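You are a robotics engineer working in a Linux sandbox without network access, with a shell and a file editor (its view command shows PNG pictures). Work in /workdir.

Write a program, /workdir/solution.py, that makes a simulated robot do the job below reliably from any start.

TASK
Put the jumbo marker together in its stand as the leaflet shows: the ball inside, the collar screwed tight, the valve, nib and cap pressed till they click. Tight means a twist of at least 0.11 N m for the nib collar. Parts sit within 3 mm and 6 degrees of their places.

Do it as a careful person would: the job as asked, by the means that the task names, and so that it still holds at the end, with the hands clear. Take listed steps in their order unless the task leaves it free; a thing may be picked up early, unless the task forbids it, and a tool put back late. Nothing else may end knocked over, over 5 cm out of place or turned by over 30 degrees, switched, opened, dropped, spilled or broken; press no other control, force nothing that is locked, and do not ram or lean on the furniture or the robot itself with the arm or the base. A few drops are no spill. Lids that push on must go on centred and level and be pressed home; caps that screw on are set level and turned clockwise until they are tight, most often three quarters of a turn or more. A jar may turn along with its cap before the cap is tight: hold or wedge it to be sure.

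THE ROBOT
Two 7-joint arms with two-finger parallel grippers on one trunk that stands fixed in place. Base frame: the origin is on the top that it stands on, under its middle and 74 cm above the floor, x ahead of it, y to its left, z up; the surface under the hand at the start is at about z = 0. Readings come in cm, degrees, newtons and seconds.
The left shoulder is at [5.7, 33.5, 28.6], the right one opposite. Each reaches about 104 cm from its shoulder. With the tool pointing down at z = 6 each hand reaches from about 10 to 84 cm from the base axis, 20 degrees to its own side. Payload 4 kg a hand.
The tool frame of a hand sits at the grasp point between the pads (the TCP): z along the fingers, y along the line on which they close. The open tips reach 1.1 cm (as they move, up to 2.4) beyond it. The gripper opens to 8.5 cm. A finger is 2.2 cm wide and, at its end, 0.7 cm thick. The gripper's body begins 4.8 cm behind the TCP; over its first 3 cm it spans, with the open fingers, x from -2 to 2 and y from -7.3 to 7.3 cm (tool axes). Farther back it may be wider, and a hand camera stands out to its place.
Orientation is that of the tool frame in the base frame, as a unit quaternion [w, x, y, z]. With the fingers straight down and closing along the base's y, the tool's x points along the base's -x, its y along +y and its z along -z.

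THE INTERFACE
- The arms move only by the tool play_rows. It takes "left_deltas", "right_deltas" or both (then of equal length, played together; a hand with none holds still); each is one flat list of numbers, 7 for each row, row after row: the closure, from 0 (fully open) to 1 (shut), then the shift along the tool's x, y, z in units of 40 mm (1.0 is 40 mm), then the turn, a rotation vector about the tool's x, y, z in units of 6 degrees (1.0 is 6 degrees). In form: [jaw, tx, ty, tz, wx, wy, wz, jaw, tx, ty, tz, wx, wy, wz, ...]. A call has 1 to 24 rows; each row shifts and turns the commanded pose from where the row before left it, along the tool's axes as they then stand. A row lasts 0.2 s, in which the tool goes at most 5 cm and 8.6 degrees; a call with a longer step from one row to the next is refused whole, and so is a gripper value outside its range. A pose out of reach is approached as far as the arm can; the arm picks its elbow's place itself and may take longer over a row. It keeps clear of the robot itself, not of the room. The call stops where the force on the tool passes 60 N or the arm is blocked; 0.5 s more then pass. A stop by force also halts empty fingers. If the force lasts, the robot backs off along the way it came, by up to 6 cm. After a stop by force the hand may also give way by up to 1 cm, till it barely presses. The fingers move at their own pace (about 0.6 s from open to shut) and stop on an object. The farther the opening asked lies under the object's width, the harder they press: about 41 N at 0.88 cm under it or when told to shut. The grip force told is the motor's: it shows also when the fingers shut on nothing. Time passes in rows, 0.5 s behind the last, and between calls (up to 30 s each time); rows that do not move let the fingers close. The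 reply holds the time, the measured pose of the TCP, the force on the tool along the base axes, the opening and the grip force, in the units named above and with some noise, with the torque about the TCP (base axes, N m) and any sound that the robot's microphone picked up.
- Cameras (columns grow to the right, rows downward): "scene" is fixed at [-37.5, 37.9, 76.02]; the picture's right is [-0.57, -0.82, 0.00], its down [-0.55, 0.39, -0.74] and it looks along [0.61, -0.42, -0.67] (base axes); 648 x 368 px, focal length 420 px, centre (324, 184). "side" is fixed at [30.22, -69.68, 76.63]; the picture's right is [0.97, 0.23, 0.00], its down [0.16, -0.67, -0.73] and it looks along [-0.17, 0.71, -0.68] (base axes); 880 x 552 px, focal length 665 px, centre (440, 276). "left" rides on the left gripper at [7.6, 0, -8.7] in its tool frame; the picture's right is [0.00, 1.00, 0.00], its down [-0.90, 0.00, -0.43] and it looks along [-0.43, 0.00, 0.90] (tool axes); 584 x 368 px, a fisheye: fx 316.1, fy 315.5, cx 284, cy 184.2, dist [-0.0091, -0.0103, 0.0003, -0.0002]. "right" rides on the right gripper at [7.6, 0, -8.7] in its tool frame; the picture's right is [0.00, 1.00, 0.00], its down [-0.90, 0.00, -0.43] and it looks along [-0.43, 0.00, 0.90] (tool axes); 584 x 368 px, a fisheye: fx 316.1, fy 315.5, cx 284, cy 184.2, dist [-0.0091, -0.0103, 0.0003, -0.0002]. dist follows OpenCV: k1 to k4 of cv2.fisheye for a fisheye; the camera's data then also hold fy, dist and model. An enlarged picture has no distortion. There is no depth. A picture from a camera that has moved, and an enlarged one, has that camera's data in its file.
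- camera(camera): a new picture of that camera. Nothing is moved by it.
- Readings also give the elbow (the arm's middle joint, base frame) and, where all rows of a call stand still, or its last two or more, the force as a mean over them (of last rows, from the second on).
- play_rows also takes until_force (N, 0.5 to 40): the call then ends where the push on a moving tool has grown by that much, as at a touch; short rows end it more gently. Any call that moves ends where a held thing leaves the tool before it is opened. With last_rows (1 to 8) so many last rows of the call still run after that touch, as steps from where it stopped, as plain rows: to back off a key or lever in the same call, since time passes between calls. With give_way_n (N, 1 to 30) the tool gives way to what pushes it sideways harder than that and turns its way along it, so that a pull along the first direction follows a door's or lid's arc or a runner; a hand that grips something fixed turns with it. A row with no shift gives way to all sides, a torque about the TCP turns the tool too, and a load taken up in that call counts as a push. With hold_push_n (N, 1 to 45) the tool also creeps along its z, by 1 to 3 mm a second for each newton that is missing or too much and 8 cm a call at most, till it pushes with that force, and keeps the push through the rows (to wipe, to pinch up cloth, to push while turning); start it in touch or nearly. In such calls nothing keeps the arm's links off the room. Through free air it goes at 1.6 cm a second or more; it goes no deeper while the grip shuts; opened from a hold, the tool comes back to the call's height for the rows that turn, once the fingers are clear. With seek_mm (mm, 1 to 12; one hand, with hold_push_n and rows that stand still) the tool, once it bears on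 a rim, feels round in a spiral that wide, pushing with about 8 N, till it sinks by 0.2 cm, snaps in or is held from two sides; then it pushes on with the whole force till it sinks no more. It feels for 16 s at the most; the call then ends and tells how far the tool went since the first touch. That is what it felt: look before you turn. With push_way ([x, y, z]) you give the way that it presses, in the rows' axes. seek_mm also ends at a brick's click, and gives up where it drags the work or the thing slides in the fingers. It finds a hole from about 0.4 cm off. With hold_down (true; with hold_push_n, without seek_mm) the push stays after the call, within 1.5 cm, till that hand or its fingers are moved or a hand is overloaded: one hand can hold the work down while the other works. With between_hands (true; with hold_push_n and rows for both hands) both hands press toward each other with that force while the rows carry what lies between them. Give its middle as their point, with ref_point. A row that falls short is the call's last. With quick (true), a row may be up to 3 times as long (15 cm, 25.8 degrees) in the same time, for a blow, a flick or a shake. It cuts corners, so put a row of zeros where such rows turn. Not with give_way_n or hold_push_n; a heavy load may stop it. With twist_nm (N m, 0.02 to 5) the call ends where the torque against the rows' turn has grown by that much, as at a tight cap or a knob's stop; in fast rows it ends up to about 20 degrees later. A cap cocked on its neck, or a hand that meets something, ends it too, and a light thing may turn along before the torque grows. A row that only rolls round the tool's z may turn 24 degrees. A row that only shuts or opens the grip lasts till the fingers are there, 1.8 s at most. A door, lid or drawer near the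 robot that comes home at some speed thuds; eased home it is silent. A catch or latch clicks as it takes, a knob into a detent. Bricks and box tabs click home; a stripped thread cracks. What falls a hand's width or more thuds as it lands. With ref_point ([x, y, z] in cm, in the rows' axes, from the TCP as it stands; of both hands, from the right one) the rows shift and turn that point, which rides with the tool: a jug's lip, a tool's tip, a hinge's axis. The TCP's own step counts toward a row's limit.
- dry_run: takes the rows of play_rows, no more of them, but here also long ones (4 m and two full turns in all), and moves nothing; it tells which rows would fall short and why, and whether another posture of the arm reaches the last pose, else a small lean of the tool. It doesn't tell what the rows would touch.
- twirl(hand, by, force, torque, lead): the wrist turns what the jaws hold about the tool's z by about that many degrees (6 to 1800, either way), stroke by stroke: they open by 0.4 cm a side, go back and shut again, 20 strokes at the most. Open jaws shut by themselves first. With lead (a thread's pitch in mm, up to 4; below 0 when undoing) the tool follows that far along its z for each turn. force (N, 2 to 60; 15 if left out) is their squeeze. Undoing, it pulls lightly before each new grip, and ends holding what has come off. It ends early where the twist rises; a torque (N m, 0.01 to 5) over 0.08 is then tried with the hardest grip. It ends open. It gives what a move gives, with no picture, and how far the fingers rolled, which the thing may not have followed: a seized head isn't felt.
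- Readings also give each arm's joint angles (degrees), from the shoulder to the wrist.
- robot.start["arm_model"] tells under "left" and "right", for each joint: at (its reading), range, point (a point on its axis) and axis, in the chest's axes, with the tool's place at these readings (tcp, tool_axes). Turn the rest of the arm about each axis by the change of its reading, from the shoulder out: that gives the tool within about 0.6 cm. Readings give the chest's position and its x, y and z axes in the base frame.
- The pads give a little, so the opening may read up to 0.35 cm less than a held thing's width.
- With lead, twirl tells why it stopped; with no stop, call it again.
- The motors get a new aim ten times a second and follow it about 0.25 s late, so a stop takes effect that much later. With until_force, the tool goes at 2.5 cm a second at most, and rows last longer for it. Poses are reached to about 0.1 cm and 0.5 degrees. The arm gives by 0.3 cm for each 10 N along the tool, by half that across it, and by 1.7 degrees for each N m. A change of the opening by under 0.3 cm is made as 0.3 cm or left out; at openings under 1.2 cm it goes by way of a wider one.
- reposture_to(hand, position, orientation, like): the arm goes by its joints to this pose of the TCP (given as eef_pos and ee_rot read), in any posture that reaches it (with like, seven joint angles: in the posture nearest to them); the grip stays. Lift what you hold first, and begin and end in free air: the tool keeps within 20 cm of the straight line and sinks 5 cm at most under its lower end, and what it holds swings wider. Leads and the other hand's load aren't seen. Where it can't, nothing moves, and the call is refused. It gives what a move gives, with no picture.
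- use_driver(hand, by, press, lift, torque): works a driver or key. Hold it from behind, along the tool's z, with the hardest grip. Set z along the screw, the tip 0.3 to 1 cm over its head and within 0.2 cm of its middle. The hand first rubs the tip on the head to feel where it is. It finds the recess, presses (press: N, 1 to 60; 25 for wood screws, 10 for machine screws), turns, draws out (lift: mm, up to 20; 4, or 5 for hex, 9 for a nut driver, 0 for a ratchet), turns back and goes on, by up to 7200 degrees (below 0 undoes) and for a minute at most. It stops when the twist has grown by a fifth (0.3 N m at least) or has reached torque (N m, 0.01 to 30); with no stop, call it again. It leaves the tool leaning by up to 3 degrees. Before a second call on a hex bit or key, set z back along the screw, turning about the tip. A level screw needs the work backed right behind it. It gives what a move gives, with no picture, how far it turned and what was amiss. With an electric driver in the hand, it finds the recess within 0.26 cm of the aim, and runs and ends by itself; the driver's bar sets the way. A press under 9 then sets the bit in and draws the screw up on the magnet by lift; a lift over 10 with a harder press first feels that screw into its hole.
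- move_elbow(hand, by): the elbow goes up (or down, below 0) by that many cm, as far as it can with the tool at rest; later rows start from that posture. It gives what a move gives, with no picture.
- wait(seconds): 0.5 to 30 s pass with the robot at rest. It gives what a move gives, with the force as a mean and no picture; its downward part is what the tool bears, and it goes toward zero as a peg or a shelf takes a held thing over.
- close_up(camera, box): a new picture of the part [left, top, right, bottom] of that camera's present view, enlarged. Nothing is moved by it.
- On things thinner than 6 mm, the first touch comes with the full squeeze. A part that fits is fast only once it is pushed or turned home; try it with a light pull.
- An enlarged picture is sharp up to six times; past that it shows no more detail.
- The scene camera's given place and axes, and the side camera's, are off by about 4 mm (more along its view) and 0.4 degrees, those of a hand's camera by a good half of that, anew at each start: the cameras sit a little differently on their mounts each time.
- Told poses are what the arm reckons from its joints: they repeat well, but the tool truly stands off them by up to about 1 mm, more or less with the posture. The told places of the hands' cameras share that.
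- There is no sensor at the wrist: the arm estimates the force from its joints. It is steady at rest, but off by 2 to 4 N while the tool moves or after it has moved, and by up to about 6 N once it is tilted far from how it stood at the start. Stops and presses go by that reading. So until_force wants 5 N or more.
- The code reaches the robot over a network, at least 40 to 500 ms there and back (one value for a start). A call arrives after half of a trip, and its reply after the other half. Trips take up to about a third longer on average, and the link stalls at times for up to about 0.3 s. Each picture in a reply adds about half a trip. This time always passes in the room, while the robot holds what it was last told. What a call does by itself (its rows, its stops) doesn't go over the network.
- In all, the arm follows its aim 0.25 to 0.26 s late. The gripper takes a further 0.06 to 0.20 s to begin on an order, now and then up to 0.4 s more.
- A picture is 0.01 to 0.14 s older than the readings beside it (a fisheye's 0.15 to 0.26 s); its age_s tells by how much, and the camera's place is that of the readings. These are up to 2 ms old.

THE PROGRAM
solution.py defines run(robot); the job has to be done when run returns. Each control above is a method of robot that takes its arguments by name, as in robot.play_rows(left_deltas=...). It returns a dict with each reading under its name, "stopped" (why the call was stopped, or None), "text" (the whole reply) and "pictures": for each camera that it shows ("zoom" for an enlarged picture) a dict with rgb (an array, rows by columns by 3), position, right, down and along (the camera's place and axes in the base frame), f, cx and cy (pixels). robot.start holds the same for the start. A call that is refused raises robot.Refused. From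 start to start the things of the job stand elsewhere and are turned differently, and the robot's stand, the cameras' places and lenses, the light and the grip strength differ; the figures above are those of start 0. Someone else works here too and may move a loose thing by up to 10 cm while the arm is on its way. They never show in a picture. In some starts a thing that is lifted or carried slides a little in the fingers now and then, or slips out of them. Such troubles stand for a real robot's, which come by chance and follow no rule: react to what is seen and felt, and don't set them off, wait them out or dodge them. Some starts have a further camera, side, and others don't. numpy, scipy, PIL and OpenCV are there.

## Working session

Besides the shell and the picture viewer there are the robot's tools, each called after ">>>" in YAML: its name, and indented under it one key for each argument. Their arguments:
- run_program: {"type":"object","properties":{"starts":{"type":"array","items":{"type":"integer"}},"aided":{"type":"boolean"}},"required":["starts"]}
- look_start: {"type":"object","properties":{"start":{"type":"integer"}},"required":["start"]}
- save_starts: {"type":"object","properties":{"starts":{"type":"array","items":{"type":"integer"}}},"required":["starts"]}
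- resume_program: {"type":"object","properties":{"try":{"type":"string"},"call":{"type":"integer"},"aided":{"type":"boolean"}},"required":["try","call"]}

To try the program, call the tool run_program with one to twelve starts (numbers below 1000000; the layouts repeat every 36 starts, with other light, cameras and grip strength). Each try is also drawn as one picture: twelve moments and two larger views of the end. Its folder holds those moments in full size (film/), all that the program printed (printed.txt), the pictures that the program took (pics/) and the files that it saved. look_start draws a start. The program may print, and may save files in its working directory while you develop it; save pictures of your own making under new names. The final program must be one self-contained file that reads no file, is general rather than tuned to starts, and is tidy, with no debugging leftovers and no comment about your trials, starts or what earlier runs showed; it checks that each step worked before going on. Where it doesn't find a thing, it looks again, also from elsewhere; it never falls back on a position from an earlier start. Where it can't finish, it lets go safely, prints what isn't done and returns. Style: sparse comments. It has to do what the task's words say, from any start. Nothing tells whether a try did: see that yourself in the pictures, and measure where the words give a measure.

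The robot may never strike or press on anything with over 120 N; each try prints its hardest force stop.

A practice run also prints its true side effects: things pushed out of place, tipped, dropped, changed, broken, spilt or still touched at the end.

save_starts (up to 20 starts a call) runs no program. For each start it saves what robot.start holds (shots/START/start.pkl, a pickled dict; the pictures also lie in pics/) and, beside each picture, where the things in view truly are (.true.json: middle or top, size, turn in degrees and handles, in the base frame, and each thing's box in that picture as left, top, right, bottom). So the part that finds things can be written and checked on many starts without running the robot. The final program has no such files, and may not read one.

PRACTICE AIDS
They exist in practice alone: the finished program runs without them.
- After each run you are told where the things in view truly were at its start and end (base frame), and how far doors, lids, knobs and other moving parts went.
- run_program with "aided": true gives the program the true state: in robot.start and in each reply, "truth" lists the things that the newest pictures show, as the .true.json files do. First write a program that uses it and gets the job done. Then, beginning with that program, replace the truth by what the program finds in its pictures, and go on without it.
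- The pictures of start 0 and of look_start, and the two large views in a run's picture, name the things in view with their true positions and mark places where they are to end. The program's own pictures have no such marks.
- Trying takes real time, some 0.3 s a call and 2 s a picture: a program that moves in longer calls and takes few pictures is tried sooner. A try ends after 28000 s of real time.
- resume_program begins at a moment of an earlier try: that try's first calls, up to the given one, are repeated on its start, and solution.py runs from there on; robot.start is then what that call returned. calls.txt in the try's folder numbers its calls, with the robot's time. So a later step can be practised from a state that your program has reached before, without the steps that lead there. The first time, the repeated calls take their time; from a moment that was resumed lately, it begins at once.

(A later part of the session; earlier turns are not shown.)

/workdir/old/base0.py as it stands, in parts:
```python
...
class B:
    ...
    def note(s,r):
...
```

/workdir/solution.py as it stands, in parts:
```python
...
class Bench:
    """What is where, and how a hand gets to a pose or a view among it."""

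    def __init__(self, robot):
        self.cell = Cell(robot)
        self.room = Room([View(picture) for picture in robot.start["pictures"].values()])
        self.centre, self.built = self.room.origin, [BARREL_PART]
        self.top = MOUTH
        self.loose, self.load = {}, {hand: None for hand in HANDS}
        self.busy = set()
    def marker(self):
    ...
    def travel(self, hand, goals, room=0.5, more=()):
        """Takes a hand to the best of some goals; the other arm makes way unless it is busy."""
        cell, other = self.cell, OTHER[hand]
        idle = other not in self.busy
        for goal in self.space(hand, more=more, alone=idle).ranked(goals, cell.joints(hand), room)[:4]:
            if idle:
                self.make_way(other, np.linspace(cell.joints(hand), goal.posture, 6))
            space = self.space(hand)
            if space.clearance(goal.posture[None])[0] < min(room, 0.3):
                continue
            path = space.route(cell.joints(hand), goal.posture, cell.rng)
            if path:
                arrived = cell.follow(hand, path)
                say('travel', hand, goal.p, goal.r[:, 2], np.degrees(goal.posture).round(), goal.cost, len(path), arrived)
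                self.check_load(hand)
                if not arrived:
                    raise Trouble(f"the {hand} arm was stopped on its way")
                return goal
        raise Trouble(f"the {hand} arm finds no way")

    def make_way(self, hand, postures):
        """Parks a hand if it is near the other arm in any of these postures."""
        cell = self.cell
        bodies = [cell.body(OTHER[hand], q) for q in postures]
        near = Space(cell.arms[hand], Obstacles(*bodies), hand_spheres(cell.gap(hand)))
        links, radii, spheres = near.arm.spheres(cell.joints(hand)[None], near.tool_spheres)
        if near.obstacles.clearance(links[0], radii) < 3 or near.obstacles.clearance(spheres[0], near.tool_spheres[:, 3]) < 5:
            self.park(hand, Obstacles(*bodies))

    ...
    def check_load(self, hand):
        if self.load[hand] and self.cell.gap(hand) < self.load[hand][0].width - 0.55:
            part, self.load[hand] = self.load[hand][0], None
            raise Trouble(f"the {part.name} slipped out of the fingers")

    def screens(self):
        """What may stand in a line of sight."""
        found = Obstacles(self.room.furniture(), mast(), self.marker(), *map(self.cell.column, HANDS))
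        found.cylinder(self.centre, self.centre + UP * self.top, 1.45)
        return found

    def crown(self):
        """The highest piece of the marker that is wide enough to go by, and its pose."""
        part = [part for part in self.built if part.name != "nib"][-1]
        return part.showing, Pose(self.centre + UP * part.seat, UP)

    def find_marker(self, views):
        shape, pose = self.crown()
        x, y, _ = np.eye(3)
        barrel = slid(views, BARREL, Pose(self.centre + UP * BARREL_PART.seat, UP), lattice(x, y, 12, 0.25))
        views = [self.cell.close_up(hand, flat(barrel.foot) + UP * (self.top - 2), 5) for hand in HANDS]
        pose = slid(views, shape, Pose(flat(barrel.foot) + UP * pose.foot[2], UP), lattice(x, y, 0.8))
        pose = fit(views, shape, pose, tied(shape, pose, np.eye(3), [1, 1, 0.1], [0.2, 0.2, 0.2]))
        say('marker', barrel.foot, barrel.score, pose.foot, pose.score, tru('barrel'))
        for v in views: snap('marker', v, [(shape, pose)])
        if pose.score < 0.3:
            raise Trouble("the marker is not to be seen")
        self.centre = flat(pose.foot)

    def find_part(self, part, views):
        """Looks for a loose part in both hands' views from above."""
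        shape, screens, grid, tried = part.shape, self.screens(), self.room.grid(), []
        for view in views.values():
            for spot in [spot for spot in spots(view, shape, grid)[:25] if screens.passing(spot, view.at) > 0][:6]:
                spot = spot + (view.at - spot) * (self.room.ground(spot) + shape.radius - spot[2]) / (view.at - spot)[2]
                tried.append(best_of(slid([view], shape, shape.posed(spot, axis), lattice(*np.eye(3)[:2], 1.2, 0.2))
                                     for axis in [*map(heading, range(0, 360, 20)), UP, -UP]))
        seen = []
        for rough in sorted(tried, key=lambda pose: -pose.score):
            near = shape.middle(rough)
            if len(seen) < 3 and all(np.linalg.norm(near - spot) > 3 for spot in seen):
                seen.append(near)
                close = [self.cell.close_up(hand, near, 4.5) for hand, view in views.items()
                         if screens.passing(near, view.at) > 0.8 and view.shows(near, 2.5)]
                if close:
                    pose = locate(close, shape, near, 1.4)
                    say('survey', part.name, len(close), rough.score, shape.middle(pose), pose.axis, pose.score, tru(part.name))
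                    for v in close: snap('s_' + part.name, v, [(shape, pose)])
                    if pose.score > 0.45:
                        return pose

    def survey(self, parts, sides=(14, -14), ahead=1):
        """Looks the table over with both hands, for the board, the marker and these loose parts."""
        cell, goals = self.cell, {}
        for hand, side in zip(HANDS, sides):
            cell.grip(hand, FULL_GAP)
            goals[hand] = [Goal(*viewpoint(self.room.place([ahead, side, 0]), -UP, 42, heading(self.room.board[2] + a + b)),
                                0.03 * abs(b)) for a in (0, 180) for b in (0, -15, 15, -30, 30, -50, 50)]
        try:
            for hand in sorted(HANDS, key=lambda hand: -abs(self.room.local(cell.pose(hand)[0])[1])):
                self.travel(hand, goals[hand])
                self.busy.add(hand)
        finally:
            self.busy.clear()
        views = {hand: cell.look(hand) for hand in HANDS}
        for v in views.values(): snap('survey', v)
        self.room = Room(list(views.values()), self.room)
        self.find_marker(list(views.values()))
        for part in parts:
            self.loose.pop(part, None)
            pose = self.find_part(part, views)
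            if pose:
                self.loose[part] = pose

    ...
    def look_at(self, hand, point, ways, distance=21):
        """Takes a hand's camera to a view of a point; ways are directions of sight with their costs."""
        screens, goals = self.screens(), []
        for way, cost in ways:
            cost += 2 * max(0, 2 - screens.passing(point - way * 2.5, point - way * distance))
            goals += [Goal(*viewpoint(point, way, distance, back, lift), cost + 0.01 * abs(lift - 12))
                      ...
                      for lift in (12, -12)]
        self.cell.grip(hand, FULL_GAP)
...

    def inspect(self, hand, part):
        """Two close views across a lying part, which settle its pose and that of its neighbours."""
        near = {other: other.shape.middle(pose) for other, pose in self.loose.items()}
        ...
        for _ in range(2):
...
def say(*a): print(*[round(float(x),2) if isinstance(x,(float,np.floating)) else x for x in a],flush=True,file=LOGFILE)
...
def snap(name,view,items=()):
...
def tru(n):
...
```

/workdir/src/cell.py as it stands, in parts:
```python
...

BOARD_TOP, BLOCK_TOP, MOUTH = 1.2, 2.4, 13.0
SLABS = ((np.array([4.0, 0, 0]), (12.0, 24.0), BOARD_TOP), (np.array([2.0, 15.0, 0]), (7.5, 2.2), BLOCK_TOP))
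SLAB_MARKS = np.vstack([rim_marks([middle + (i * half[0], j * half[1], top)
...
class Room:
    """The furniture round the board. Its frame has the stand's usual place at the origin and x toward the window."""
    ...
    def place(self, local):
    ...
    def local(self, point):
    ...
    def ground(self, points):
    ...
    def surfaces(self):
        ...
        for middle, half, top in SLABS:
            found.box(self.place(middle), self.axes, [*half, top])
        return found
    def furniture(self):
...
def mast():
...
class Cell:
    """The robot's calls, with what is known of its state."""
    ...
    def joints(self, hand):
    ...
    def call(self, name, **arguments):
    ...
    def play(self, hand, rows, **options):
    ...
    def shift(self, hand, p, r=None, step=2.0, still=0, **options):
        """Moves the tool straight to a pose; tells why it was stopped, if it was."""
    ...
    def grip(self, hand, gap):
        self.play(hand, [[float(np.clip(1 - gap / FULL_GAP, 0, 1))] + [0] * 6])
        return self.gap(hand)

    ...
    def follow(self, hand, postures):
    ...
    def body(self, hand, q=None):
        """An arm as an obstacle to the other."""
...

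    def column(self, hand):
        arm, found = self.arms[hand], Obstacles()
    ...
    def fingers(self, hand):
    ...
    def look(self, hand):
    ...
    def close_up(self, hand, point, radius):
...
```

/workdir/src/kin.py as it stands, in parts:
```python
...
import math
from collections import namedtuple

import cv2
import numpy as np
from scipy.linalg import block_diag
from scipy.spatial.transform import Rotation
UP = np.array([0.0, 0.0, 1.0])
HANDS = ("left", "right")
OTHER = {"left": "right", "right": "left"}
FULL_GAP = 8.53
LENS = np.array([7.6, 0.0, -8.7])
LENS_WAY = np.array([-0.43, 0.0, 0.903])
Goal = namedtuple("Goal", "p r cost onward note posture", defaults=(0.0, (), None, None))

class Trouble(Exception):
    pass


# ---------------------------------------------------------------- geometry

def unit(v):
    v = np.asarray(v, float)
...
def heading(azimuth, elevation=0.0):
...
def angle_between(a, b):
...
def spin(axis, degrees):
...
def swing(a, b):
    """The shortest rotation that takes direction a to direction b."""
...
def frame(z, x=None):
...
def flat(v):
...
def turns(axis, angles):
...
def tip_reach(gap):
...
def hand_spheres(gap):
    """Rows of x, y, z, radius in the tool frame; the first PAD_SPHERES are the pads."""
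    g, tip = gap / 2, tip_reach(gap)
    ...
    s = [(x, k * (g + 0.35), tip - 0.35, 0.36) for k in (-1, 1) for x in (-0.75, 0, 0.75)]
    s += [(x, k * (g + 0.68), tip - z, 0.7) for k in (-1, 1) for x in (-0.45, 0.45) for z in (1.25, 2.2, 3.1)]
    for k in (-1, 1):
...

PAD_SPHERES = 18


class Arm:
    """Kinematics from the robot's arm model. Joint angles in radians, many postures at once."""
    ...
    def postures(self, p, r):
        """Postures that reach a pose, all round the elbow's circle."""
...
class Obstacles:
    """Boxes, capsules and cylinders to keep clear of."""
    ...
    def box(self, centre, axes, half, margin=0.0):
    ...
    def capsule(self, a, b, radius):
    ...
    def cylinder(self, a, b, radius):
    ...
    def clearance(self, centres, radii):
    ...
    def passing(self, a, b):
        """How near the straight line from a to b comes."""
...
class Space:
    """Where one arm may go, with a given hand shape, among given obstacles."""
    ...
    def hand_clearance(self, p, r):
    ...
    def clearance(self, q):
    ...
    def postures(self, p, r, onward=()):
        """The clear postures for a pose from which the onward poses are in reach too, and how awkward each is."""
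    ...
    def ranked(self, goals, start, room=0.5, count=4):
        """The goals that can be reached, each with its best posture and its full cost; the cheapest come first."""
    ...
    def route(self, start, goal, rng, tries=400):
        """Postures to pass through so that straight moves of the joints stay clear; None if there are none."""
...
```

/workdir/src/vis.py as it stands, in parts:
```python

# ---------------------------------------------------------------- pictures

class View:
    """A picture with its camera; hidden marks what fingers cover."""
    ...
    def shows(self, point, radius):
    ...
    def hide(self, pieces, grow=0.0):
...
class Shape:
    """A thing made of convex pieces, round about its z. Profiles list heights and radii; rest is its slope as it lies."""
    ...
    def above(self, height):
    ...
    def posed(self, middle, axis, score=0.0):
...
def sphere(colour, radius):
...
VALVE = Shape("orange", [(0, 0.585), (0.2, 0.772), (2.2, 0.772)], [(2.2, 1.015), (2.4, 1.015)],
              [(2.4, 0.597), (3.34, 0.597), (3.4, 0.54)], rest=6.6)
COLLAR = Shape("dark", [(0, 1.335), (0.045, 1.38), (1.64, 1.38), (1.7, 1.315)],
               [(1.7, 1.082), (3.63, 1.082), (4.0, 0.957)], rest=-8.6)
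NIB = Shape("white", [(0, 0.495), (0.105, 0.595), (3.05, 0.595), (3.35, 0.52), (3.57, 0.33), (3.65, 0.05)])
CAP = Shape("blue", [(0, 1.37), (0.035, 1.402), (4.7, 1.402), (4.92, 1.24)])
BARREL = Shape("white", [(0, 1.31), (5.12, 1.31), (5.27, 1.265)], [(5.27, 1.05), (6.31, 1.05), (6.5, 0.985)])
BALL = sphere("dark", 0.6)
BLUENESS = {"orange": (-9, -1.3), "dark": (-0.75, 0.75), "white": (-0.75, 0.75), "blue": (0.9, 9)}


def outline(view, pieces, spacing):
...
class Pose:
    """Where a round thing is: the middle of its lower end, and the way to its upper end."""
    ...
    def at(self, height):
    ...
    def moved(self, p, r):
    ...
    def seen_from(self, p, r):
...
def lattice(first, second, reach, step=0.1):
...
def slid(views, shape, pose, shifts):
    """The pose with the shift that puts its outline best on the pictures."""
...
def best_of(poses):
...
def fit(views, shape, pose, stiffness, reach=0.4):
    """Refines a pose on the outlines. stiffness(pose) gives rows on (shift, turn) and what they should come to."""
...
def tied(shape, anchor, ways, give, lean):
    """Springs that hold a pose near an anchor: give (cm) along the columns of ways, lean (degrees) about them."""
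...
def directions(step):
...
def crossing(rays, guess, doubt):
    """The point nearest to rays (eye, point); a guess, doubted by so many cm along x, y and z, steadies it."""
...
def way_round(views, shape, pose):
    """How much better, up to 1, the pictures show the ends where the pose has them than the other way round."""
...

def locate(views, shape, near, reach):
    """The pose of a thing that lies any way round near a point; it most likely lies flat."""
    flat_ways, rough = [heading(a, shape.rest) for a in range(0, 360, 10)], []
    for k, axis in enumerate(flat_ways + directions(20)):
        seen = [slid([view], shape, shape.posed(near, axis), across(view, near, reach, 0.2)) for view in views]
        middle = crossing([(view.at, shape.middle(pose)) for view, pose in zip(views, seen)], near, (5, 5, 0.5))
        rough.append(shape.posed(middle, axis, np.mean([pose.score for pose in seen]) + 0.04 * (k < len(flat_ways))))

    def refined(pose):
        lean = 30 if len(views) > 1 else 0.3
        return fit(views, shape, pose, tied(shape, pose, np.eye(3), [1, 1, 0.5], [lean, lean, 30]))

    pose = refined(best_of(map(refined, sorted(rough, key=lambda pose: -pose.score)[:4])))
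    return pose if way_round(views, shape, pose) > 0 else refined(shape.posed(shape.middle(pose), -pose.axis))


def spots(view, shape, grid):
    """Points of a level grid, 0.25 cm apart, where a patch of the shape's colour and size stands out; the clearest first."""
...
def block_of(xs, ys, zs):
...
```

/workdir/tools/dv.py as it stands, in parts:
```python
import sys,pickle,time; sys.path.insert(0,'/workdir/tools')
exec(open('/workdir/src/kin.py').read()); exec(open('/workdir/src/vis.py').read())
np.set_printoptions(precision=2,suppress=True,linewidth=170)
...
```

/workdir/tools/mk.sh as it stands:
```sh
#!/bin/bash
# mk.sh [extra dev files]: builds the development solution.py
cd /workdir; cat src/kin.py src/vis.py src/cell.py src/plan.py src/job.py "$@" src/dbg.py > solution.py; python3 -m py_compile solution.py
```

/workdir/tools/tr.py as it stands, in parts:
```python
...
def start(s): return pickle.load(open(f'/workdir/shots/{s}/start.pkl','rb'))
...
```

View /tmp/a.png

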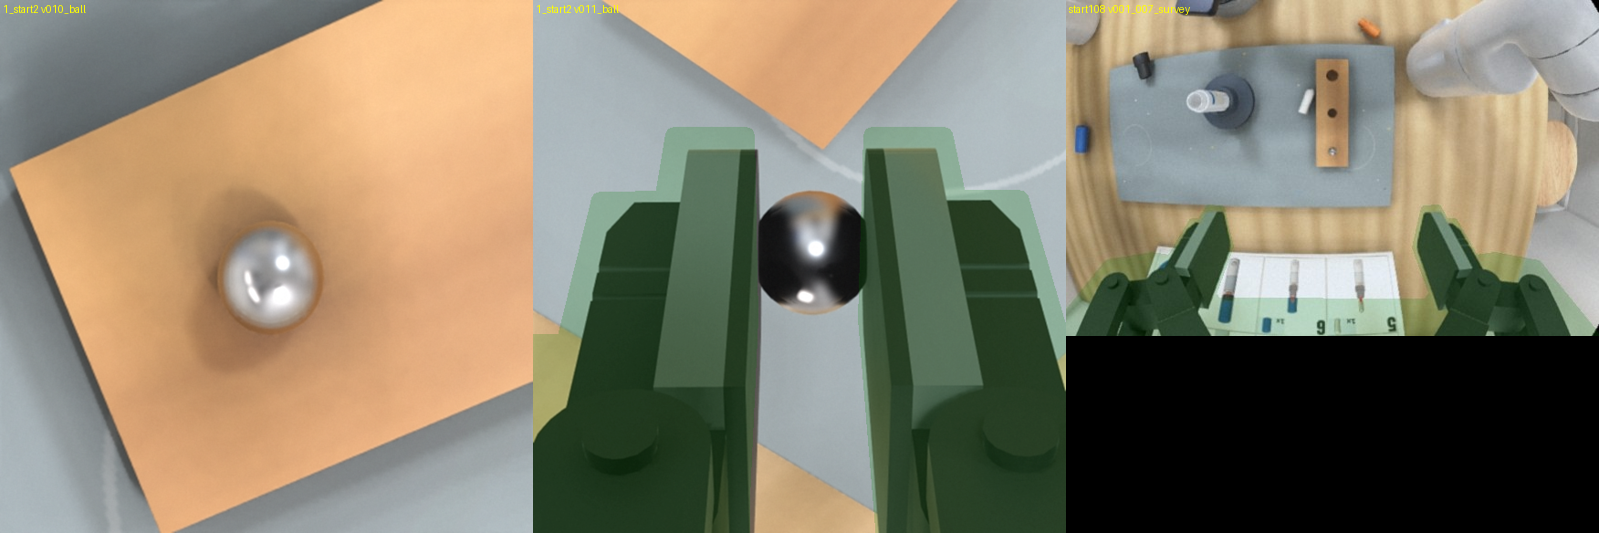

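```bash
cd /workdir; python3 - <<'E'
import re
def sub(path, old, new, count=1):
    s=open(path).read(); assert old in s, (path, old[:60]); open(path,'w').write(s.replace(old,new,count))
# kin
sub('src/kin.py','''class Trouble(Exception):
    pass
''','''class Trouble(Exception):
    pass


class NoWay(Trouble):
    pass
''')
sub('src/kin.py','''    """Rows of x, y, z, radius in the tool frame; the first PAD_SPHERES are the pads."""''','''    """Rows of x, y, z, radius in the tool frame."""''')
sub('src/kin.py','''    s += [(x, k * (g + 0.68), tip - z, 0.7)''','''    s += [(x, k * (g + y), tip - 0.05, 0.05) for k in (-1, 1) for x in (-1.05, 1.05) for y in (0.05, 0.65)]
    s += [(x, k * (g + 0.68), tip - z, 0.7)''')
sub('src/kin.py','''PAD_SPHERES = 18


''','')
# vis: locate takes the likely ways
sub('src/vis.py','''def locate(views, shape, near, reach):
    """The pose of a thing that lies any way round near a point; it most likely lies flat."""
    flat_ways, rough = [heading(a, shape.rest) for a in range(0, 360, 10)], []
    for k, axis in enumerate(flat_ways + directions(20)):
        seen = [slid([view], shape, shape.posed(near, axis), across(view, near, reach, 0.2)) for view in views]
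        middle = crossing([(view.at, shape.middle(pose)) for view, pose in zip(views, seen)], near, (5, 5, 0.5))
        rough.append(shape.posed(middle, axis, np.mean([pose.score for pose in seen]) + 0.04 * (k < len(flat_ways))))

    def refined(pose):
        lean = 30 if len(views) > 1 else 0.3
        return fit(views, shape, pose, tied(shape, pose, np.eye(3), [1, 1, 0.5], [lean, lean, 30]))

    pose = refined(best_of(map(refined, sorted(rough, key=lambda pose: -pose.score)[:4])))
    return pose if way_round(views, shape, pose) > 0 else refined(shape.posed(shape.middle(pose), -pose.axis))
''','''def refined(views, shape, pose):
    lean = 30 if len(views) > 1 else 0.3
    return fit(views, shape, pose, tied(shape, pose, np.eye(3), [1, 1, 0.5], [lean, lean, 30]))


def likeliest(views, shape, guesses, reach):
    """The best pose within reach of some guesses, whose scores count toward them."""
    rough = []
    for guess in guesses:
        near = shape.middle(guess)
        seen = [slid([view], shape, guess, across(view, near, reach, 0.2)) for view in views]
        middle = crossing([(view.at, shape.middle(pose)) for view, pose in zip(views, seen)], near, (5, 5, 0.5))
        rough.append(shape.posed(middle, guess.axis, np.mean([pose.score for pose in seen]) + guess.score))
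    rough.sort(key=lambda pose: -pose.score)
    return refined(views, shape, best_of(refined(views, shape, pose) for pose in rough[:4]))


def locate(views, shape, near, reach):
    """The pose of a thing that lies any way round near a point, most likely flat; its lowest point is set on the ground."""
    guesses = [shape.posed(near, heading(a, shape.rest), 0.04) for a in range(0, 360, 10)]
    pose = likeliest(views, shape, guesses + [shape.posed(near, axis) for axis in directions(20)], reach)
    if way_round(views, shape, pose) < 0:
        pose = refined(views, shape, shape.posed(shape.middle(pose), -pose.axis))
    over = np.vstack(shape.placed(pose.foot, pose.axis))[:, 2].min() - np.array(LEVELS)
    over = over[abs(over).argmin()]
    return Pose(pose.foot - UP * over, pose.axis, pose.score) if abs(over) < 0.35 else pose
''')
sub('src/vis.py','''BALL = sphere("dark", 0.6)
''','''BALL = sphere("dark", 0.6)
BOARD_TOP, BLOCK_TOP, MOUTH = 1.2, 2.4, 13.0
LEVELS = 0.0, BOARD_TOP, BLOCK_TOP
''')
sub('src/cell.py','''BOARD_TOP, BLOCK_TOP, MOUTH = 1.2, 2.4, 13.0
''','')
sub('src/cell.py','''            found.box(self.place(middle), self.axes, [*half, top])''','''            found.box(self.place(middle), self.axes, [half[0] + 0.12, half[1] + 0.12, top])''')
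sub('src/cell.py','''        self.play(hand, [[float(np.clip(1 - gap / FULL_GAP, 0, 1))] + [0] * 6])
        return self.gap(hand)''','''        closure = float(np.clip(1 - gap / FULL_GAP, 0, 1))
        if closure != self.closure[hand]:
            self.play(hand, [[closure] + [0] * 6])
        return self.gap(hand)''')
sub('src/cell.py','''    def column(self, hand):''','''    def gripper(self, hand):
        (p, r), found = self.pose(hand), Obstacles()
        for *centre, radius in hand_spheres(self.gap(hand)):
            found.capsule(p + r @ centre, p + r @ centre, radius)
        return found

    def column(self, hand):''')
E
cat > src/plan.py <<'E'


# ---------------------------------------------------------------- grips and viewpoints

class Part:
    """A part and its measures.

    On the part, from its lower end: the piece that the pads take, the lowest they may come, how much sinks out of sight.
    Over the table, of that end: where it is caught by the marker, where it comes to rest, and its seat.
    """

    def __init__(self, name, shape, width, piece=None, lowest=0.0, sunk=0.0, caught=0.0, placed=0.0, seat=0.0):
        self.name, self.shape, self.width, self.piece, self.lowest = name, shape, width, piece, lowest
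        self.showing, self.caught, self.placed, self.seat = shape.above(sunk), caught, placed, seat

    def spheres(self, pose):
        found = []
        for profile in self.shape.profiles:
            (low, _), (high, _), radius = profile[0], profile[-1], max(r for _, r in profile)
            inset = min(0.6 * radius, (high - low) / 2)
            found += [(*pose.at(h), radius) for h in np.linspace(low + inset, high - inset, int((high - low) / radius) + 1)]
        return np.array(found)

    def obstacle(self, pose):
        found = Obstacles()
        for profile in self.shape.profiles:
            found.cylinder(pose.at(profile[0][0]), pose.at(profile[-1][0]), max(r for _, r in profile))
        return found


BALL_PART = Part("ball", BALL, 1.2)
BARREL_PART = Part("barrel", BARREL, 2.62, seat=6.5)
VALVE_PART = Part("valve", VALVE, 1.19, (2.4, 3.35), lowest=2.55, sunk=2.2, caught=12.0, placed=10.93, seat=10.8)
COLLAR_PART = Part("collar", COLLAR, 2.16, (1.7, 3.65), lowest=1.9, caught=12.88, placed=12.7, seat=11.8)
NIB_PART = Part("nib", NIB, 1.19, (0.1, 3.0), lowest=1.7, sunk=1.55, caught=15.0, placed=14.38, seat=14.25)
CAP_PART = Part("cap", CAP, 2.8, (0.0, 4.7), lowest=1.6, caught=14.8, placed=13.66, seat=13.5)
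PARTS = BALL_PART, VALVE_PART, COLLAR_PART, NIB_PART, CAP_PART


def grips(part, pose):
    """Tool poses with the pads on the sides of a part, so that it can go on the marker; the note is the width held."""
    found, along = [], np.arange(*part.piece, 0.05)
    down = frame(pose.axis, -UP + [1e-3, 0, 0])[:, 0]
    for roll in range(-180, 180, 20) if abs(pose.axis[2]) > 0.6 else (0, -6, 6, -12, 12, -20, 20, -30, 30):
        inward = spin(pose.axis, roll) @ down
        for pitch in (0, -10, 10, -20, 20, 30, 40, 50, 60, 75, 90):
            c, s = math.cos(math.radians(pitch)), math.sin(math.radians(pitch))
            z, x = c * inward - s * pose.axis, c * pose.axis + s * inward
            if z[2] > -0.45:
                continue
            for depth in (0.0, 0.15, 0.3, 0.45, 0.6, 0.8, 1.0, 1.25, 1.6):
                for higher in (0.0, 0.5, 1.0):
                    h = part.lowest + higher + 1.1 * c + max(depth * s, 0) + max(-s, 0) * 0.8
                    inside = np.minimum(1.1 - abs((along - h) * c), depth + (along - h) * s)
                    hold = np.clip((inside - 0.1) / 0.4, 0, 1).sum() * 0.05
                    if hold > 0.35:
                        cost = 1.2 / hold + abs(roll) * 0.04 * (1 - abs(pose.axis[2])) + 2.5 * (1 + z[2]) + 0.3 * higher
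                        p = pose.at(h) + z * (depth - tip_reach(part.width))
                        found += [Goal(p, frame(z, k * x), cost - 0.3 * min(depth, 1) + 0.3 * (k < 0), note=part.width)
                                  for k in (1, -1)]
    return found


def ball_grips(pose):
    return [Goal(BALL.middle(pose) + UP * (tip_reach(1.2) - 0.38), frame(-UP, heading(a)), note=1.2) for a in range(0, 360, 15)]


def upright(held, azimuth, foot):
    """The tool pose, coming from that azimuth, at which a held part stands on foot."""
    across = [0, 0, 1] if abs(held.axis[2]) < 0.9 else [1, 0, 0]
    r = spin(UP, azimuth) @ frame(UP, [-1, 0, 0]) @ frame(held.axis, across).T
    return foot - r @ held.foot, r


def viewpoint(target, way, distance, back, lift=12.0):
    """The tool pose whose camera looks along way at a target, seen lift degrees off the middle, away from the fingers."""
    r = frame(way, back) @ frame(spin([0, 1, 0], lift) @ unit(LENS_WAY), [1, 0, 0]).T
    return target - unit(way) * distance - r @ LENS, r


def sweep(p, gap):
    """The room that a hand takes which points down and turns about its axis."""
    found, spheres = Obstacles(), hand_spheres(gap)
    for z in np.arange(2.5, -26, -1.5):
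        reach = np.square(spheres[:, 3]) - np.square(np.maximum(abs(spheres[:, 2] - z + 0.75) - 0.75, 0))
        radius = (np.hypot(*spheres[:, :2].T) + np.sqrt(abs(reach)))[reach > 0].max()
        found.cylinder(p - UP * z, p - UP * (z - 1.5), radius)
    return found
E
cat > src/job.py <<'E'


# ---------------------------------------------------------------- getting about and seeing things

class Bench:
    """What is where, and how a hand gets to a pose or a view among it."""

    def __init__(self, robot):
        self.cell = Cell(robot)
        self.room = Room([View(picture) for picture in robot.start["pictures"].values()])
        self.centre, self.top, self.built = self.room.origin, MOUTH, [BARREL_PART]
        self.loose, self.load, self.busy = {}, {hand: None for hand in HANDS}, set()

    def stand(self):
        found = Obstacles()
        found.cylinder(self.centre, self.centre + UP * 2.9, 4.15)
        found.cylinder(self.centre, self.centre + UP * 5.2, 2.3)
        return found

    def fixtures(self, without=()):
        """All that stands or lies on the table."""
        found = Obstacles(self.room.furniture(), mast(), self.stand(),
                          *[part.obstacle(pose) for part, pose in self.loose.items() if part not in without])
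        if BARREL_PART not in without:
            found.cylinder(self.centre, self.centre + UP * self.top, 1.45)
        return found

    def screens(self):
        """What may stand in a line of sight."""
        return Obstacles(self.fixtures(PARTS), *map(self.cell.column, HANDS))

    def space(self, hand, gap=None, without=(), more=(), alone=False):
        cell, spheres = self.cell, []
        gap = cell.gap(hand) if gap is None else gap
        if self.load[hand]:
            part, held = self.load[hand]
            spheres = [part.spheres(held)]
        elif gap > 6 and not without:
            spheres = [[0, y, z, 1.9] for y in (-2.5, 0, 2.5) for z in (0.2, -2.5)]
        other = [] if alone else [cell.body(OTHER[hand])]
        obstacles = Obstacles(self.room.surfaces(), self.fixtures(without), cell.column(OTHER[hand]), *other, *more)
        return Space(cell.arms[hand], obstacles, np.vstack([hand_spheres(gap), *spheres]))

    def reachable(self, hand, goals, room=0.5, more=(), count=4):
        space = self.space(hand, more=more, alone=OTHER[hand] not in self.busy)
        return space.ranked(goals, self.cell.joints(hand), room, count)

    @contextmanager
    def staying(self, *hands):
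        """These hands keep their places meanwhile."""
        busy, self.busy = self.busy, self.busy | set(hands)
        try:
            yield
        finally:
            self.busy = busy

    def travel(self, hand, goals, room=0.5, more=()):
        """Takes a hand to the best of some goals; the other arm makes way unless it is busy."""
        cell, other = self.cell, OTHER[hand]
        for goal in self.reachable(hand, goals, room, more)[:5]:
            if other not in self.busy:
                with suppress(NoWay):
                    self.make_way(other, np.linspace(cell.joints(hand), goal.posture, 6))
            space = self.space(hand)
            if space.clearance(goal.posture[None])[0] < min(room, 0.3):
                continue
            path = space.route(cell.joints(hand), goal.posture, cell.rng)
            if path:
                arrived = cell.follow(hand, path)
                say('travel', hand, goal.p, goal.r[:, 2], np.degrees(goal.posture).round(), goal.cost, len(path), arrived)
                self.check_load(hand)
                if not arrived:
                    raise Trouble(f"the {hand} arm was stopped on its way")
                return goal
        raise NoWay(f"the {hand} arm finds no way")

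    def make_way(self, hand, postures):
        """Parks a hand if it is near the other arm in any of these postures."""
        cell = self.cell
        bodies = Obstacles(*[cell.body(OTHER[hand], q) for q in postures])
        shape = hand_spheres(cell.gap(hand))
        links, radii, spheres = cell.arms[hand].spheres(cell.joints(hand)[None], shape)
        if bodies.clearance(links[0], radii) < 2.5 or bodies.clearance(spheres[0], shape[:, 3]) < 2.5:
            self.park(hand, bodies)

    def park(self, hand, shunned=Obstacles()):
        foot, goals = self.cell.arms[hand].foot, []
        for azimuth, reach, height in block_of(range(-20, 141, 20), (22, 32), (36, 50)):
            p = foot + heading(np.sign(foot[1]) * azimuth) * reach + UP * height
            away = min(np.linalg.norm(flat(p) - self.centre), 40) + 2 * min(shunned.distance(p + UP * 10), 20)
            goals += [Goal(p, frame(-UP, heading(yaw)), -0.1 * away) for yaw in range(0, 360, 90)]
        with self.staying(*HANDS):
            self.travel(hand, goals, 3.0, [shunned])

    def check_load(self, hand):
        if self.load[hand] and self.cell.gap(hand) < self.load[hand][0].width - 0.55:
            part, self.load[hand] = self.load[hand][0], None
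            raise Trouble(f"the {part.name} slipped out of the fingers")

    def nearer_hands(self, point):
        def awkward(hand):
            distance = np.linalg.norm(flat(point) - self.cell.arms[hand].foot)
            return distance + 8 * max(0, 13 - distance)
        return sorted(HANDS, key=awkward)

    def crown(self):
        """The highest piece of the marker that is wide enough to go by, and its pose."""
        part = [part for part in self.built if part not in (BALL_PART, NIB_PART)][-1]
        return part.showing, Pose(self.centre + UP * part.seat, UP)

    def find_marker(self, views):
        shape, pose = self.crown()
        x, y, _ = np.eye(3)
        barrel = slid(views, BARREL, Pose(self.centre + UP * BARREL_PART.seat, UP), lattice(x, y, 12, 0.25))
        views = [self.cell.close_up(hand, flat(barrel.foot) + UP * (self.top - 2), 5) for hand in HANDS]
        pose = slid(views, shape, Pose(flat(barrel.foot) + UP * pose.foot[2], UP), lattice(x, y, 0.8))
        pose = fit(views, shape, pose, tied(shape, pose, np.eye(3), [1, 1, 0.1], [0.2, 0.2, 0.2]))
        say('marker', barrel.foot, barrel.score, pose.foot, pose.score, tru('barrel'))
        for v in views: snap('marker', v, [(shape, pose)])
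        if max(pose.score, barrel.score) < 0.3:
            raise Trouble("the marker is not to be seen")
        self.centre = flat((pose if pose.score > 0.3 else barrel).foot)

    def ball_at(self, views, near, reach):
        """The ball mirrors the ground at its rim; what shows is the patch that mirrors the room."""
        shape = sphere("white" if self.room.ground(near) == BOARD_TOP else "blue", 0.48)
        guess = shape.posed(near + UP * 0.18, UP)
        pose = slid(views, shape, guess, lattice(*np.eye(3)[:2], reach))
        pose = fit(views, shape, pose, tied(shape, guess, np.eye(3), [9, 9, 0.02], [1, 1, 1]))
        for v in views: snap('ball', v, [(shape, pose)])
        say('ball', shape.middle(pose), pose.score, tru('ball'))
        return BALL.posed(shape.middle(pose) - UP * 0.18, UP, pose.score)

    def find_ball(self, views):
        near = self.room.place([7.2, 15, 2.9])
        close = [self.cell.close_up(hand, near, 3) for hand, view in views.items()
                 if self.screens().passing(near, view.at) > 0.5 and view.shows(near, 1)]
        if close:
            pose = self.ball_at(close, near, 0.8)
            if pose.score > 0.4:
                return pose

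    def find_part(self, part, views):
        """Looks for a loose part in both hands' views from above."""
        shape, screens, grid, tried = part.shape, self.screens(), self.room.grid(), []
        for view in views.values():
            for spot in [spot for spot in spots(view, shape, grid)[:25] if screens.passing(spot, view.at) > 0][:6]:
                spot = spot + (view.at - spot) * (self.room.ground(spot) + shape.radius - spot[2]) / (view.at - spot)[2]
                tried.append(best_of(slid([view], shape, shape.posed(spot, axis), lattice(*np.eye(3)[:2], 1.2, 0.2))
                                     for axis in [*map(heading, range(0, 360, 20)), UP, -UP]))
        seen = []
        for rough in sorted(tried, key=lambda pose: -pose.score):
            near = shape.middle(rough)
            if len(seen) < 3 and all(np.linalg.norm(near - spot) > 3 for spot in seen):
                seen.append(near)
                close = [self.cell.close_up(hand, near, 4.5) for hand, view in views.items()
                         if screens.passing(near, view.at) > 0.8 and view.shows(near, 2.5)]
                if close:
                    pose = locate(close, shape, near, 1.4)
                    say('survey', part.name, len(close), rough.score, shape.middle(pose), pose.axis, pose.score, tru(part.name))
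                    for v in close: snap('s_' + part.name, v, [(shape, pose)])
                    if pose.score > 0.45:
                        return pose

    def survey(self, parts, ahead=1, sides=(14, -14)):
        """Looks the table over with both hands, for the board, the marker and these loose parts."""
        cell, placed = self.cell, []
        for hand in sorted(HANDS, key=lambda hand: -abs(self.room.local(cell.pose(hand)[0])[1])):
            if not self.load[hand]:
                cell.grip(hand, FULL_GAP)
            spot = self.room.place([ahead, sides[HANDS.index(hand)], 0])
            with self.staying(*placed):
                self.travel(hand, [Goal(*viewpoint(spot, -UP, 42, heading(self.room.board[2] + a + b)), 0.03 * abs(b))
                                   for a in (0, 180) for b in (0, -15, 15, -30, 30, -50, 50)])
            placed.append(hand)
        views = {hand: cell.look(hand) for hand in HANDS}
        for v in views.values(): snap('survey', v)
        self.room = Room(list(views.values()), self.room)
        self.find_marker(list(views.values()))
        for part in parts:
            self.loose.pop(part, None)
            pose = self.find_ball(views) if part is BALL_PART else self.find_part(part, views)
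            if pose:
                self.loose[part] = pose

    def look_at(self, hand, point, ways, distance=21):
        """Takes a hand's camera to a view of a point; ways are directions of sight with their costs."""
        screens, goals = self.screens(), []
        for way, cost in ways:
            cost += 2 * max(0, 2 - screens.passing(point - way * 4, point - way * distance))
            goals += [Goal(*viewpoint(point, way, distance, back, lift), cost + 0.01 * abs(lift - 12))
                      for back in unit(np.cross(way, frame(way)[:, 0]) @ turns(way, np.radians(np.arange(0, 360, 45))))
                      for lift in (12, -12)]
        self.cell.grip(hand, FULL_GAP)
        self.travel(hand, goals, 1.0)

    def inspect(self, hand, part):
        """Two close views across a lying part, which settle its pose and that of its neighbours."""
        near = {other: other.shape.middle(pose) for other, pose in self.loose.items()}
        near = {other: spot for other, spot in near.items() if np.linalg.norm(spot - near[part]) < 8 and other.piece}
        views, used = {other: [] for other in near}, []
        for _ in range(2):
            ways = [heading(a, -e) for e in (72, 60, 45) for a in range(0, 360, 15)] + [-UP]
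            self.look_at(hand, near[part], [(way, 6 * abs(way @ self.loose[part].axis) + 3 * abs(way[2] + 0.95))
                                            for way in ways if all(angle_between(way, u) > 28 for u in used)])
            for other, spot in near.items():
                views[other].append(self.cell.close_up(hand, spot, 3.8))
            used.append(near[part] - views[part][-1].at)
        for other in near.keys() - {part}:
            pose = self.loose[other]
            pose = fit(views[other], other.shape, pose, tied(other.shape, pose, np.eye(3), [0.3] * 3, [8] * 3))
            if pose.score > 0.5:
                self.loose[other] = pose
        pose = locate(views[part], part.shape, near[part], 1.0)
        sure = way_round(views[part], part.shape, pose)
        say('inspect', part.name, part.shape.middle(pose), pose.axis, pose.score, sure, tru(part.name))
        for v in views[part]: snap('i_' + part.name, v, [(part.shape, pose)])
        if pose.score < 0.5 or sure < 0.15:
            raise Trouble(f"the {part.name} is not where it was")
        self.loose[part] = pose

    def glance(self, hand, shape, pose, reach=0.8, turn=0.1):
        """A thing of known height as a hand's camera sees it from where it is."""
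        view = self.cell.close_up(hand, shape.middle(pose), shape.length / 2 + 2)
        seen = slid([view], shape, pose, lattice(*np.eye(3)[:2], reach))
        seen = fit([view], shape, seen, tied(shape, pose, np.eye(3), [3, 3, 0.02], [0.1, 0.1, turn]))
        say('glance', seen.foot - pose.foot, angle_between(seen.axis, pose.axis), seen.score)
        snap('glance', view, [(shape, seen)])
        return seen

    def side_view(self, hand, point, used):
        """Takes a camera to a fresh view of the marker from the side, past the other hand and with the bare table behind."""
        cell, other = self.cell, OTHER[hand]
        ways = np.array([heading(a, -e) for e in (16, 26, 38) for a in range(0, 360, 12)])
        gripper = cell.gripper(other)
        before = gripper.passing(point - ways * 1.5, point - ways * 23)
        behind = Obstacles(gripper, self.room.furniture(), mast(), *map(cell.column, HANDS)).passing(
            point + ways * 3, point - ways * point[2] / ways[:, 2:])
        costs = 2.5 * np.maximum(0, 1.8 - before) + np.clip(0.7 * (3 - behind), 0, 2.5) + 2.5 * abs(ways[:, 2] + 0.43)
        for k, way in enumerate(used):
            alike = unit(ways * [1, 1, 0]) @ unit(flat(way))
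            costs += 20 * (alike > 0.9) + (k == len(used) - 1) * 4 * alike ** 2
        with self.staying(other):
            self.look_at(hand, point, [(way, cost) for way, cost in zip(ways, costs) if cost < 12], 23)


# ---------------------------------------------------------------- the job

HOVER, BACK = 1.8, 4.5


class Job(Bench):

    def __init__(self, robot):
        super().__init__(robot)
        self.resting, self.mishaps = None, 0

    def over_marker(self, hand, part, held):
        """Goals at which a held part hangs upright over the marker, with room to go down and to let go."""
        space, goals = self.space(hand, part.width + 1.2, (BARREL_PART,), alone=True), []
        across = unit(self.cell.arms[OTHER[hand]].foot - self.cell.arms[hand].foot)
        for azimuth in range(0, 360, 12):
            p, r = upright(held, azimuth, self.centre + UP * (self.top + HOVER))
            low = p - UP * (self.top + HOVER - part.placed)
            onward = np.array([low, low - r[:, 2] * BACK])
            room = space.hand_clearance(onward, r).min()
            if room > 0.8:
                goals.append(Goal(p, r, 2 * max(0, 0.4 - r[:, 2] @ across) + 0.5 * max(0, 3 - room), [(q, r) for q in onward]))
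        return goals

    def approaches(self, hand, part, found):
        """Goals from which the open fingers get to these grips; the note has the grip, the way back and the opening."""
        arm, surfaces, goals = self.cell.arms[hand], self.room.surfaces(), []
        things = Obstacles(self.fixtures((part,)), self.cell.column(OTHER[hand]))
        everything = Obstacles(surfaces, things, part.obstacle(self.loose[part]))
        for width in {grip.note for grip in found}:
            left = [grip for grip in found if grip.note == width]
            for spare, price in ((0.0, None), (1.4, 0.0), (0.9, 0.4), (0.5, 1.2)):
                if not left:
                    break
                p, r, shape = np.array([g.p for g in left]), np.array([g.r for g in left]), hand_spheres(width + spare)
                room = Space(arm, things, shape).hand_clearance(p, r)
                free = (room > 0.12) & (Space(arm, surfaces, shape).hand_clearance(p, r) > 0.13)
                if not spare:
                    left = [grip for grip, good in zip(left, free) if good]
                    continue
                done = np.zeros(len(left), bool)
                for ways in (np.tile(UP, (len(left), 1)), -r[:, :, 2]):
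                    k = np.flatnonzero(free & ~done)
                    for back in (0.0, 0.7, 1.5, 2.5):
                        k = k[Space(arm, everything, shape).hand_clearance(p[k] + ways[k] * back, r[k]) > 0.1]
                    done[k] = True
                    goals += [Goal(p[i] + ways[i] * BACK, r[i], left[i].cost + price + 4 * max(0, 0.6 - room[i]),
                                   [(p[i], r[i])], (left[i], ways[i], width + spare)) for i in k]
                left = [grip for grip, good in zip(left, done & (room > 0.6)) if not good]
        return goals

    def grip_goals(self, hand, part):
        """Approaches to a loose part after which this hand can also set it on the marker."""
        pose, later, goals = self.loose[part], {}, []
        for goal in self.approaches(hand, part, ball_grips(pose) if part is BALL_PART else grips(part, pose)):
            held = pose.seen_from(goal.note[0].p, goal.r)
            kind = tuple(np.round(held.axis * 20))
            if kind not in later:
                best = self.space(hand, part.width, alone=True).ranked(
                    self.over_marker(hand, part, held), self.cell.joints(hand), count=1) if part.piece else [goal]
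                later[kind] = 0.5 * best[0].cost if best else None, self.cell.rng.uniform(0, min(self.mishaps, 2))
            if later[kind][0] is not None:
                goals.append(goal._replace(cost=goal.cost + sum(later[kind])))
        return goals

    def pick(self, hand, part, goals):
        cell, shape, planned = self.cell, part.shape, self.loose[part]
        cell.grip(hand, goals[0].note[2])
        grip, way, gap = self.travel(hand, goals).note
        cell.grip(hand, gap)
        say('grip', part.name, hand, grip.p, 'axis in tool', grip.r.T @ planned.axis, 'z', grip.r[:, 2], 'way', way, gap, grip.cost)
        if part is BALL_PART:
            seen = self.ball_at([cell.close_up(hand, shape.middle(planned), 2.5)], shape.middle(planned), 0.8)
        else:
            seen = self.glance(hand, shape, planned, turn=10)
        if seen.score < 0.4 or np.linalg.norm(seen.foot - planned.foot) > 0.7:
            raise Trouble(f"the {part.name} is not where it was")
        turn = swing(planned.axis, seen.axis)
        p, r = seen.foot + turn @ (grip.p - planned.foot), turn @ grip.r
        cell.shift(hand, p + way * 3, r)
        cell.shift(hand, p, r, step=0.15, until_force=8)
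        if np.linalg.norm(cell.pose(hand)[0] - p) < 0.35 and -0.4 < cell.grip(hand, 0) - grip.note < 0.2:
            held = seen.seen_from(*cell.pose(hand))
            if part.piece and abs(held.axis[1]) < 0.5:
                held = Pose(held.foot * [1, 0, 1], held.axis * [1, 0, 1])
            self.load[hand] = part, held
            del self.loose[part]
        else:
            cell.grip(hand, gap)
        cell.shift(hand, p + way * BACK, r, step=0.7)
        if not self.load[hand]:
            raise Trouble(f"the fingers missed the {part.name}")
        self.check_load(hand)

    def fetch(self, part):
        """Picks a loose part up with the hand that suits it best, and tells which."""
        if part not in self.loose:
            raise Trouble(f"the {part.name} is not to be seen")
        if part is not BALL_PART:
            self.inspect(self.nearer_hands(self.loose[part].foot)[0], part)
        options = []
        for hand in HANDS:
            goals = self.space(hand, part.width + 1.4, alone=True).ranked(self.grip_goals(hand, part), self.cell.joints(hand))
            say('options', hand, [round(float(g.cost), 2) for g in goals[:3]])
            if goals:
                options.append((goals[0].cost, hand, goals))
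        for _, hand, goals in sorted(options):
            with suppress(NoWay):
                self.pick(hand, part, goals[:8])
                return hand
        raise Trouble(f"the {part.name} cannot be reached")

    def align(self, hand, height):
        """Brings the held part upright over the marker, with its lower end at this height."""
        cell, foot = self.cell, self.centre + UP * height
        for _ in range(3):
            now, (p, r) = self.load[hand][1].moved(*cell.pose(hand)), cell.aim[hand]
            if np.linalg.norm(flat(now.foot - foot)) < 0.04 and abs(now.foot[2] - height) < 0.15 and now.axis[2] > 0.99995:
                break
            turn = swing(now.axis, UP)
            cell.shift(hand, foot + turn @ (p - now.foot), turn @ r, step=0.5)
            self.check_load(hand)

    def crown_view(self, hand, point, covered):
        """A close view of the marker's top, and the point at which it shows the crown's upper end."""
        shape, pose = self.crown()
        view = self.cell.close_up(hand, point, 6)
        hidden = view.hidden.copy()
        view.hide(covered, 0.25)
        seen = slid([view], shape, pose, across(view, pose.foot, 1.2, 0.1))
        seen = fit([view], shape, seen, tied(shape, pose, frame(pose.foot - view.at), [3, 3, 0.02], [0.1] * 3))
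        say('  crown', seen.foot - pose.foot, seen.score)
        snap('crown', view, [(shape, seen)])
        view.hidden = hidden
        return (view, seen.at(shape.length)) if seen.score > 0.4 else None

    def anchored(self, view, spot):
        """The view, shifted so that it shows the crown just where it is taken to be."""
        shape, pose = self.crown()
        top, view = pose.at(shape.length), copy(view)
        view.at = top - unit(spot - view.at) * np.linalg.norm(top - view.at)
        return view

    def sight(self, hand):
        """The other hand's camera measures how the held part hangs against the marker."""
        cell, other, (part, held) = self.cell, OTHER[hand], self.load[hand]
        shape, point, used, found = part.shape, self.centre + UP * (self.top + 0.8), [], []
        for _ in range(4):
            self.side_view(other, point, used)
            self.check_load(hand)
            p, r = cell.pose(hand)
            used.append(point - cell.pose(other)[0] - cell.pose(other)[1] @ LENS)
            guess = held.moved(p, r)
            found += filter(None, [self.crown_view(other, point, shape.placed(guess.foot, guess.axis))])
            pairs = [(a, found[-1]) for a in found[:-1] if 35 < angle_between(flat(a[0].at - point), flat(found[-1][0].at - point)) < 145]
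            for pair in pairs[::-1]:
                crown, pose = self.crown()
                self.centre = flat(crossing([(view.at, spot) for view, spot in pair], pose.at(crown.length), (2, 2, 0.1)))
                views, pads = [self.anchored(*seen) for seen in pair], p + r[:, 2] * 1.8
                tilted = [spin(r[:, 1], a) for a in range(-40, 41, 8)]
                pose = likeliest(views, shape, [Pose(pads + t @ (guess.foot - pads), t @ guess.axis) for t in tilted], 1.2)
                say('sight', pose.foot - guess.foot, angle_between(pose.axis, guess.axis), pose.score, 'centre', self.centre, tru('barrel'), tru(part.name))
                for v in views: snap('sight', v, [(shape, pose), self.crown()])
                if pose.score > 0.5:
                    self.load[hand] = part, pose.seen_from(p, r)
                    return pose
        raise Trouble(f"the {part.name} and the marker are not to be seen together")

    def lined_up(self, hand):
        """A last look from where the other hand is: has nothing shifted?"""
        part, held = self.load[hand]
        pose = held.moved(*self.cell.pose(hand))
        seen = self.crown_view(OTHER[hand], self.centre + UP * self.top, part.shape.placed(pose.foot, pose.axis))
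        if not seen:
            return False
        view = self.anchored(*seen)
        now = fit([view], part.shape, pose, tied(part.shape, pose, frame(pose.foot - view.at), [1, 1, 0.02], [1, 1, 10]), 0.6)
        say('lined up', now.foot - pose.foot, angle_between(now.axis, pose.axis), now.score)
        snap('lined', view, [(part.shape, now)])
        return now.score > 0.35 and np.linalg.norm(now.foot - pose.foot) < 0.2 and angle_between(now.axis, pose.axis) < 4

    def insert(self, hand):
        cell, part = self.cell, self.load[hand][0]
        for _ in range(4):
            self.travel(hand, self.over_marker(hand, *self.load[hand]))
            pose = self.sight(hand)
            if angle_between(pose.axis, UP) > 12:
                continue
            self.align(hand, self.top + 1.0)
            if not self.lined_up(hand):
                continue
            (p, r), held = cell.aim[hand], self.load[hand][1]
            cell.shift(hand, p - UP * (self.top + 1.15 - part.placed), step=0.1, until_force=8)
            height = held.moved(*cell.pose(hand)).foot[2]
            say('lowered', part.name, height, part.placed, tru(part.name))
            if height < part.caught:
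                self.load[hand], self.resting, self.top = None, part, max(height, part.placed) + part.shape.length
                cell.grip(hand, part.width + 1.2)
                cell.shift(hand, cell.aim[hand][0] - r[:, 2] * BACK, step=1)
                return self.witness(OTHER[hand], part)
            cell.shift(hand, p + UP * 0.8, step=0.5)
            self.check_load(hand)
        raise Trouble(f"the {part.name} does not go in")

    def witness(self, hand, part):
        """Checks from the side that a part stands on the marker."""
        pose, used = Pose(self.centre + UP * (self.top - part.shape.length), UP), []
        point = part.showing.middle(pose)
        for attempt in range(3):
            if attempt:
                self.side_view(hand, point, used)
            view = self.cell.close_up(hand, point, 5)
            used.append(point - view.at)
            seen = fit([view], part.showing, pose, tied(part.showing, pose, frame(used[-1]), [1, 1, 0.02], [1, 1, 10]), 0.6)
            say('witness', seen.foot - pose.foot, angle_between(seen.axis, UP), seen.score)
            snap('witness', view, [(part.showing, seen)])
            if seen.score > 0.4:
                return
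        raise Trouble(f"the {part.name} is not to be seen on the marker")

    def from_above(self, height, lowest):
        p = self.centre + UP * height
        return [Goal(p, r, 0.0, [(self.centre + UP * lowest, r)]) for r in (frame(-UP, heading(a)) for a in range(0, 360, 30))]

    def press(self, part):
        """Pushes the part home with shut fingers, a little harder each time, till it clicks."""
        cell, hand, tip = self.cell, self.nearer_hands(self.centre)[0], tip_reach(0)
        home = part.seat + part.shape.length
        cell.grip(hand, 0)
        self.travel(hand, self.from_above(self.top + tip + 3, home + tip))
        (over, r), force = cell.aim[hand], 0.0
        cell.shift(hand, over - UP * 2.4, still=3)
        idle = cell.force(hand)[2]
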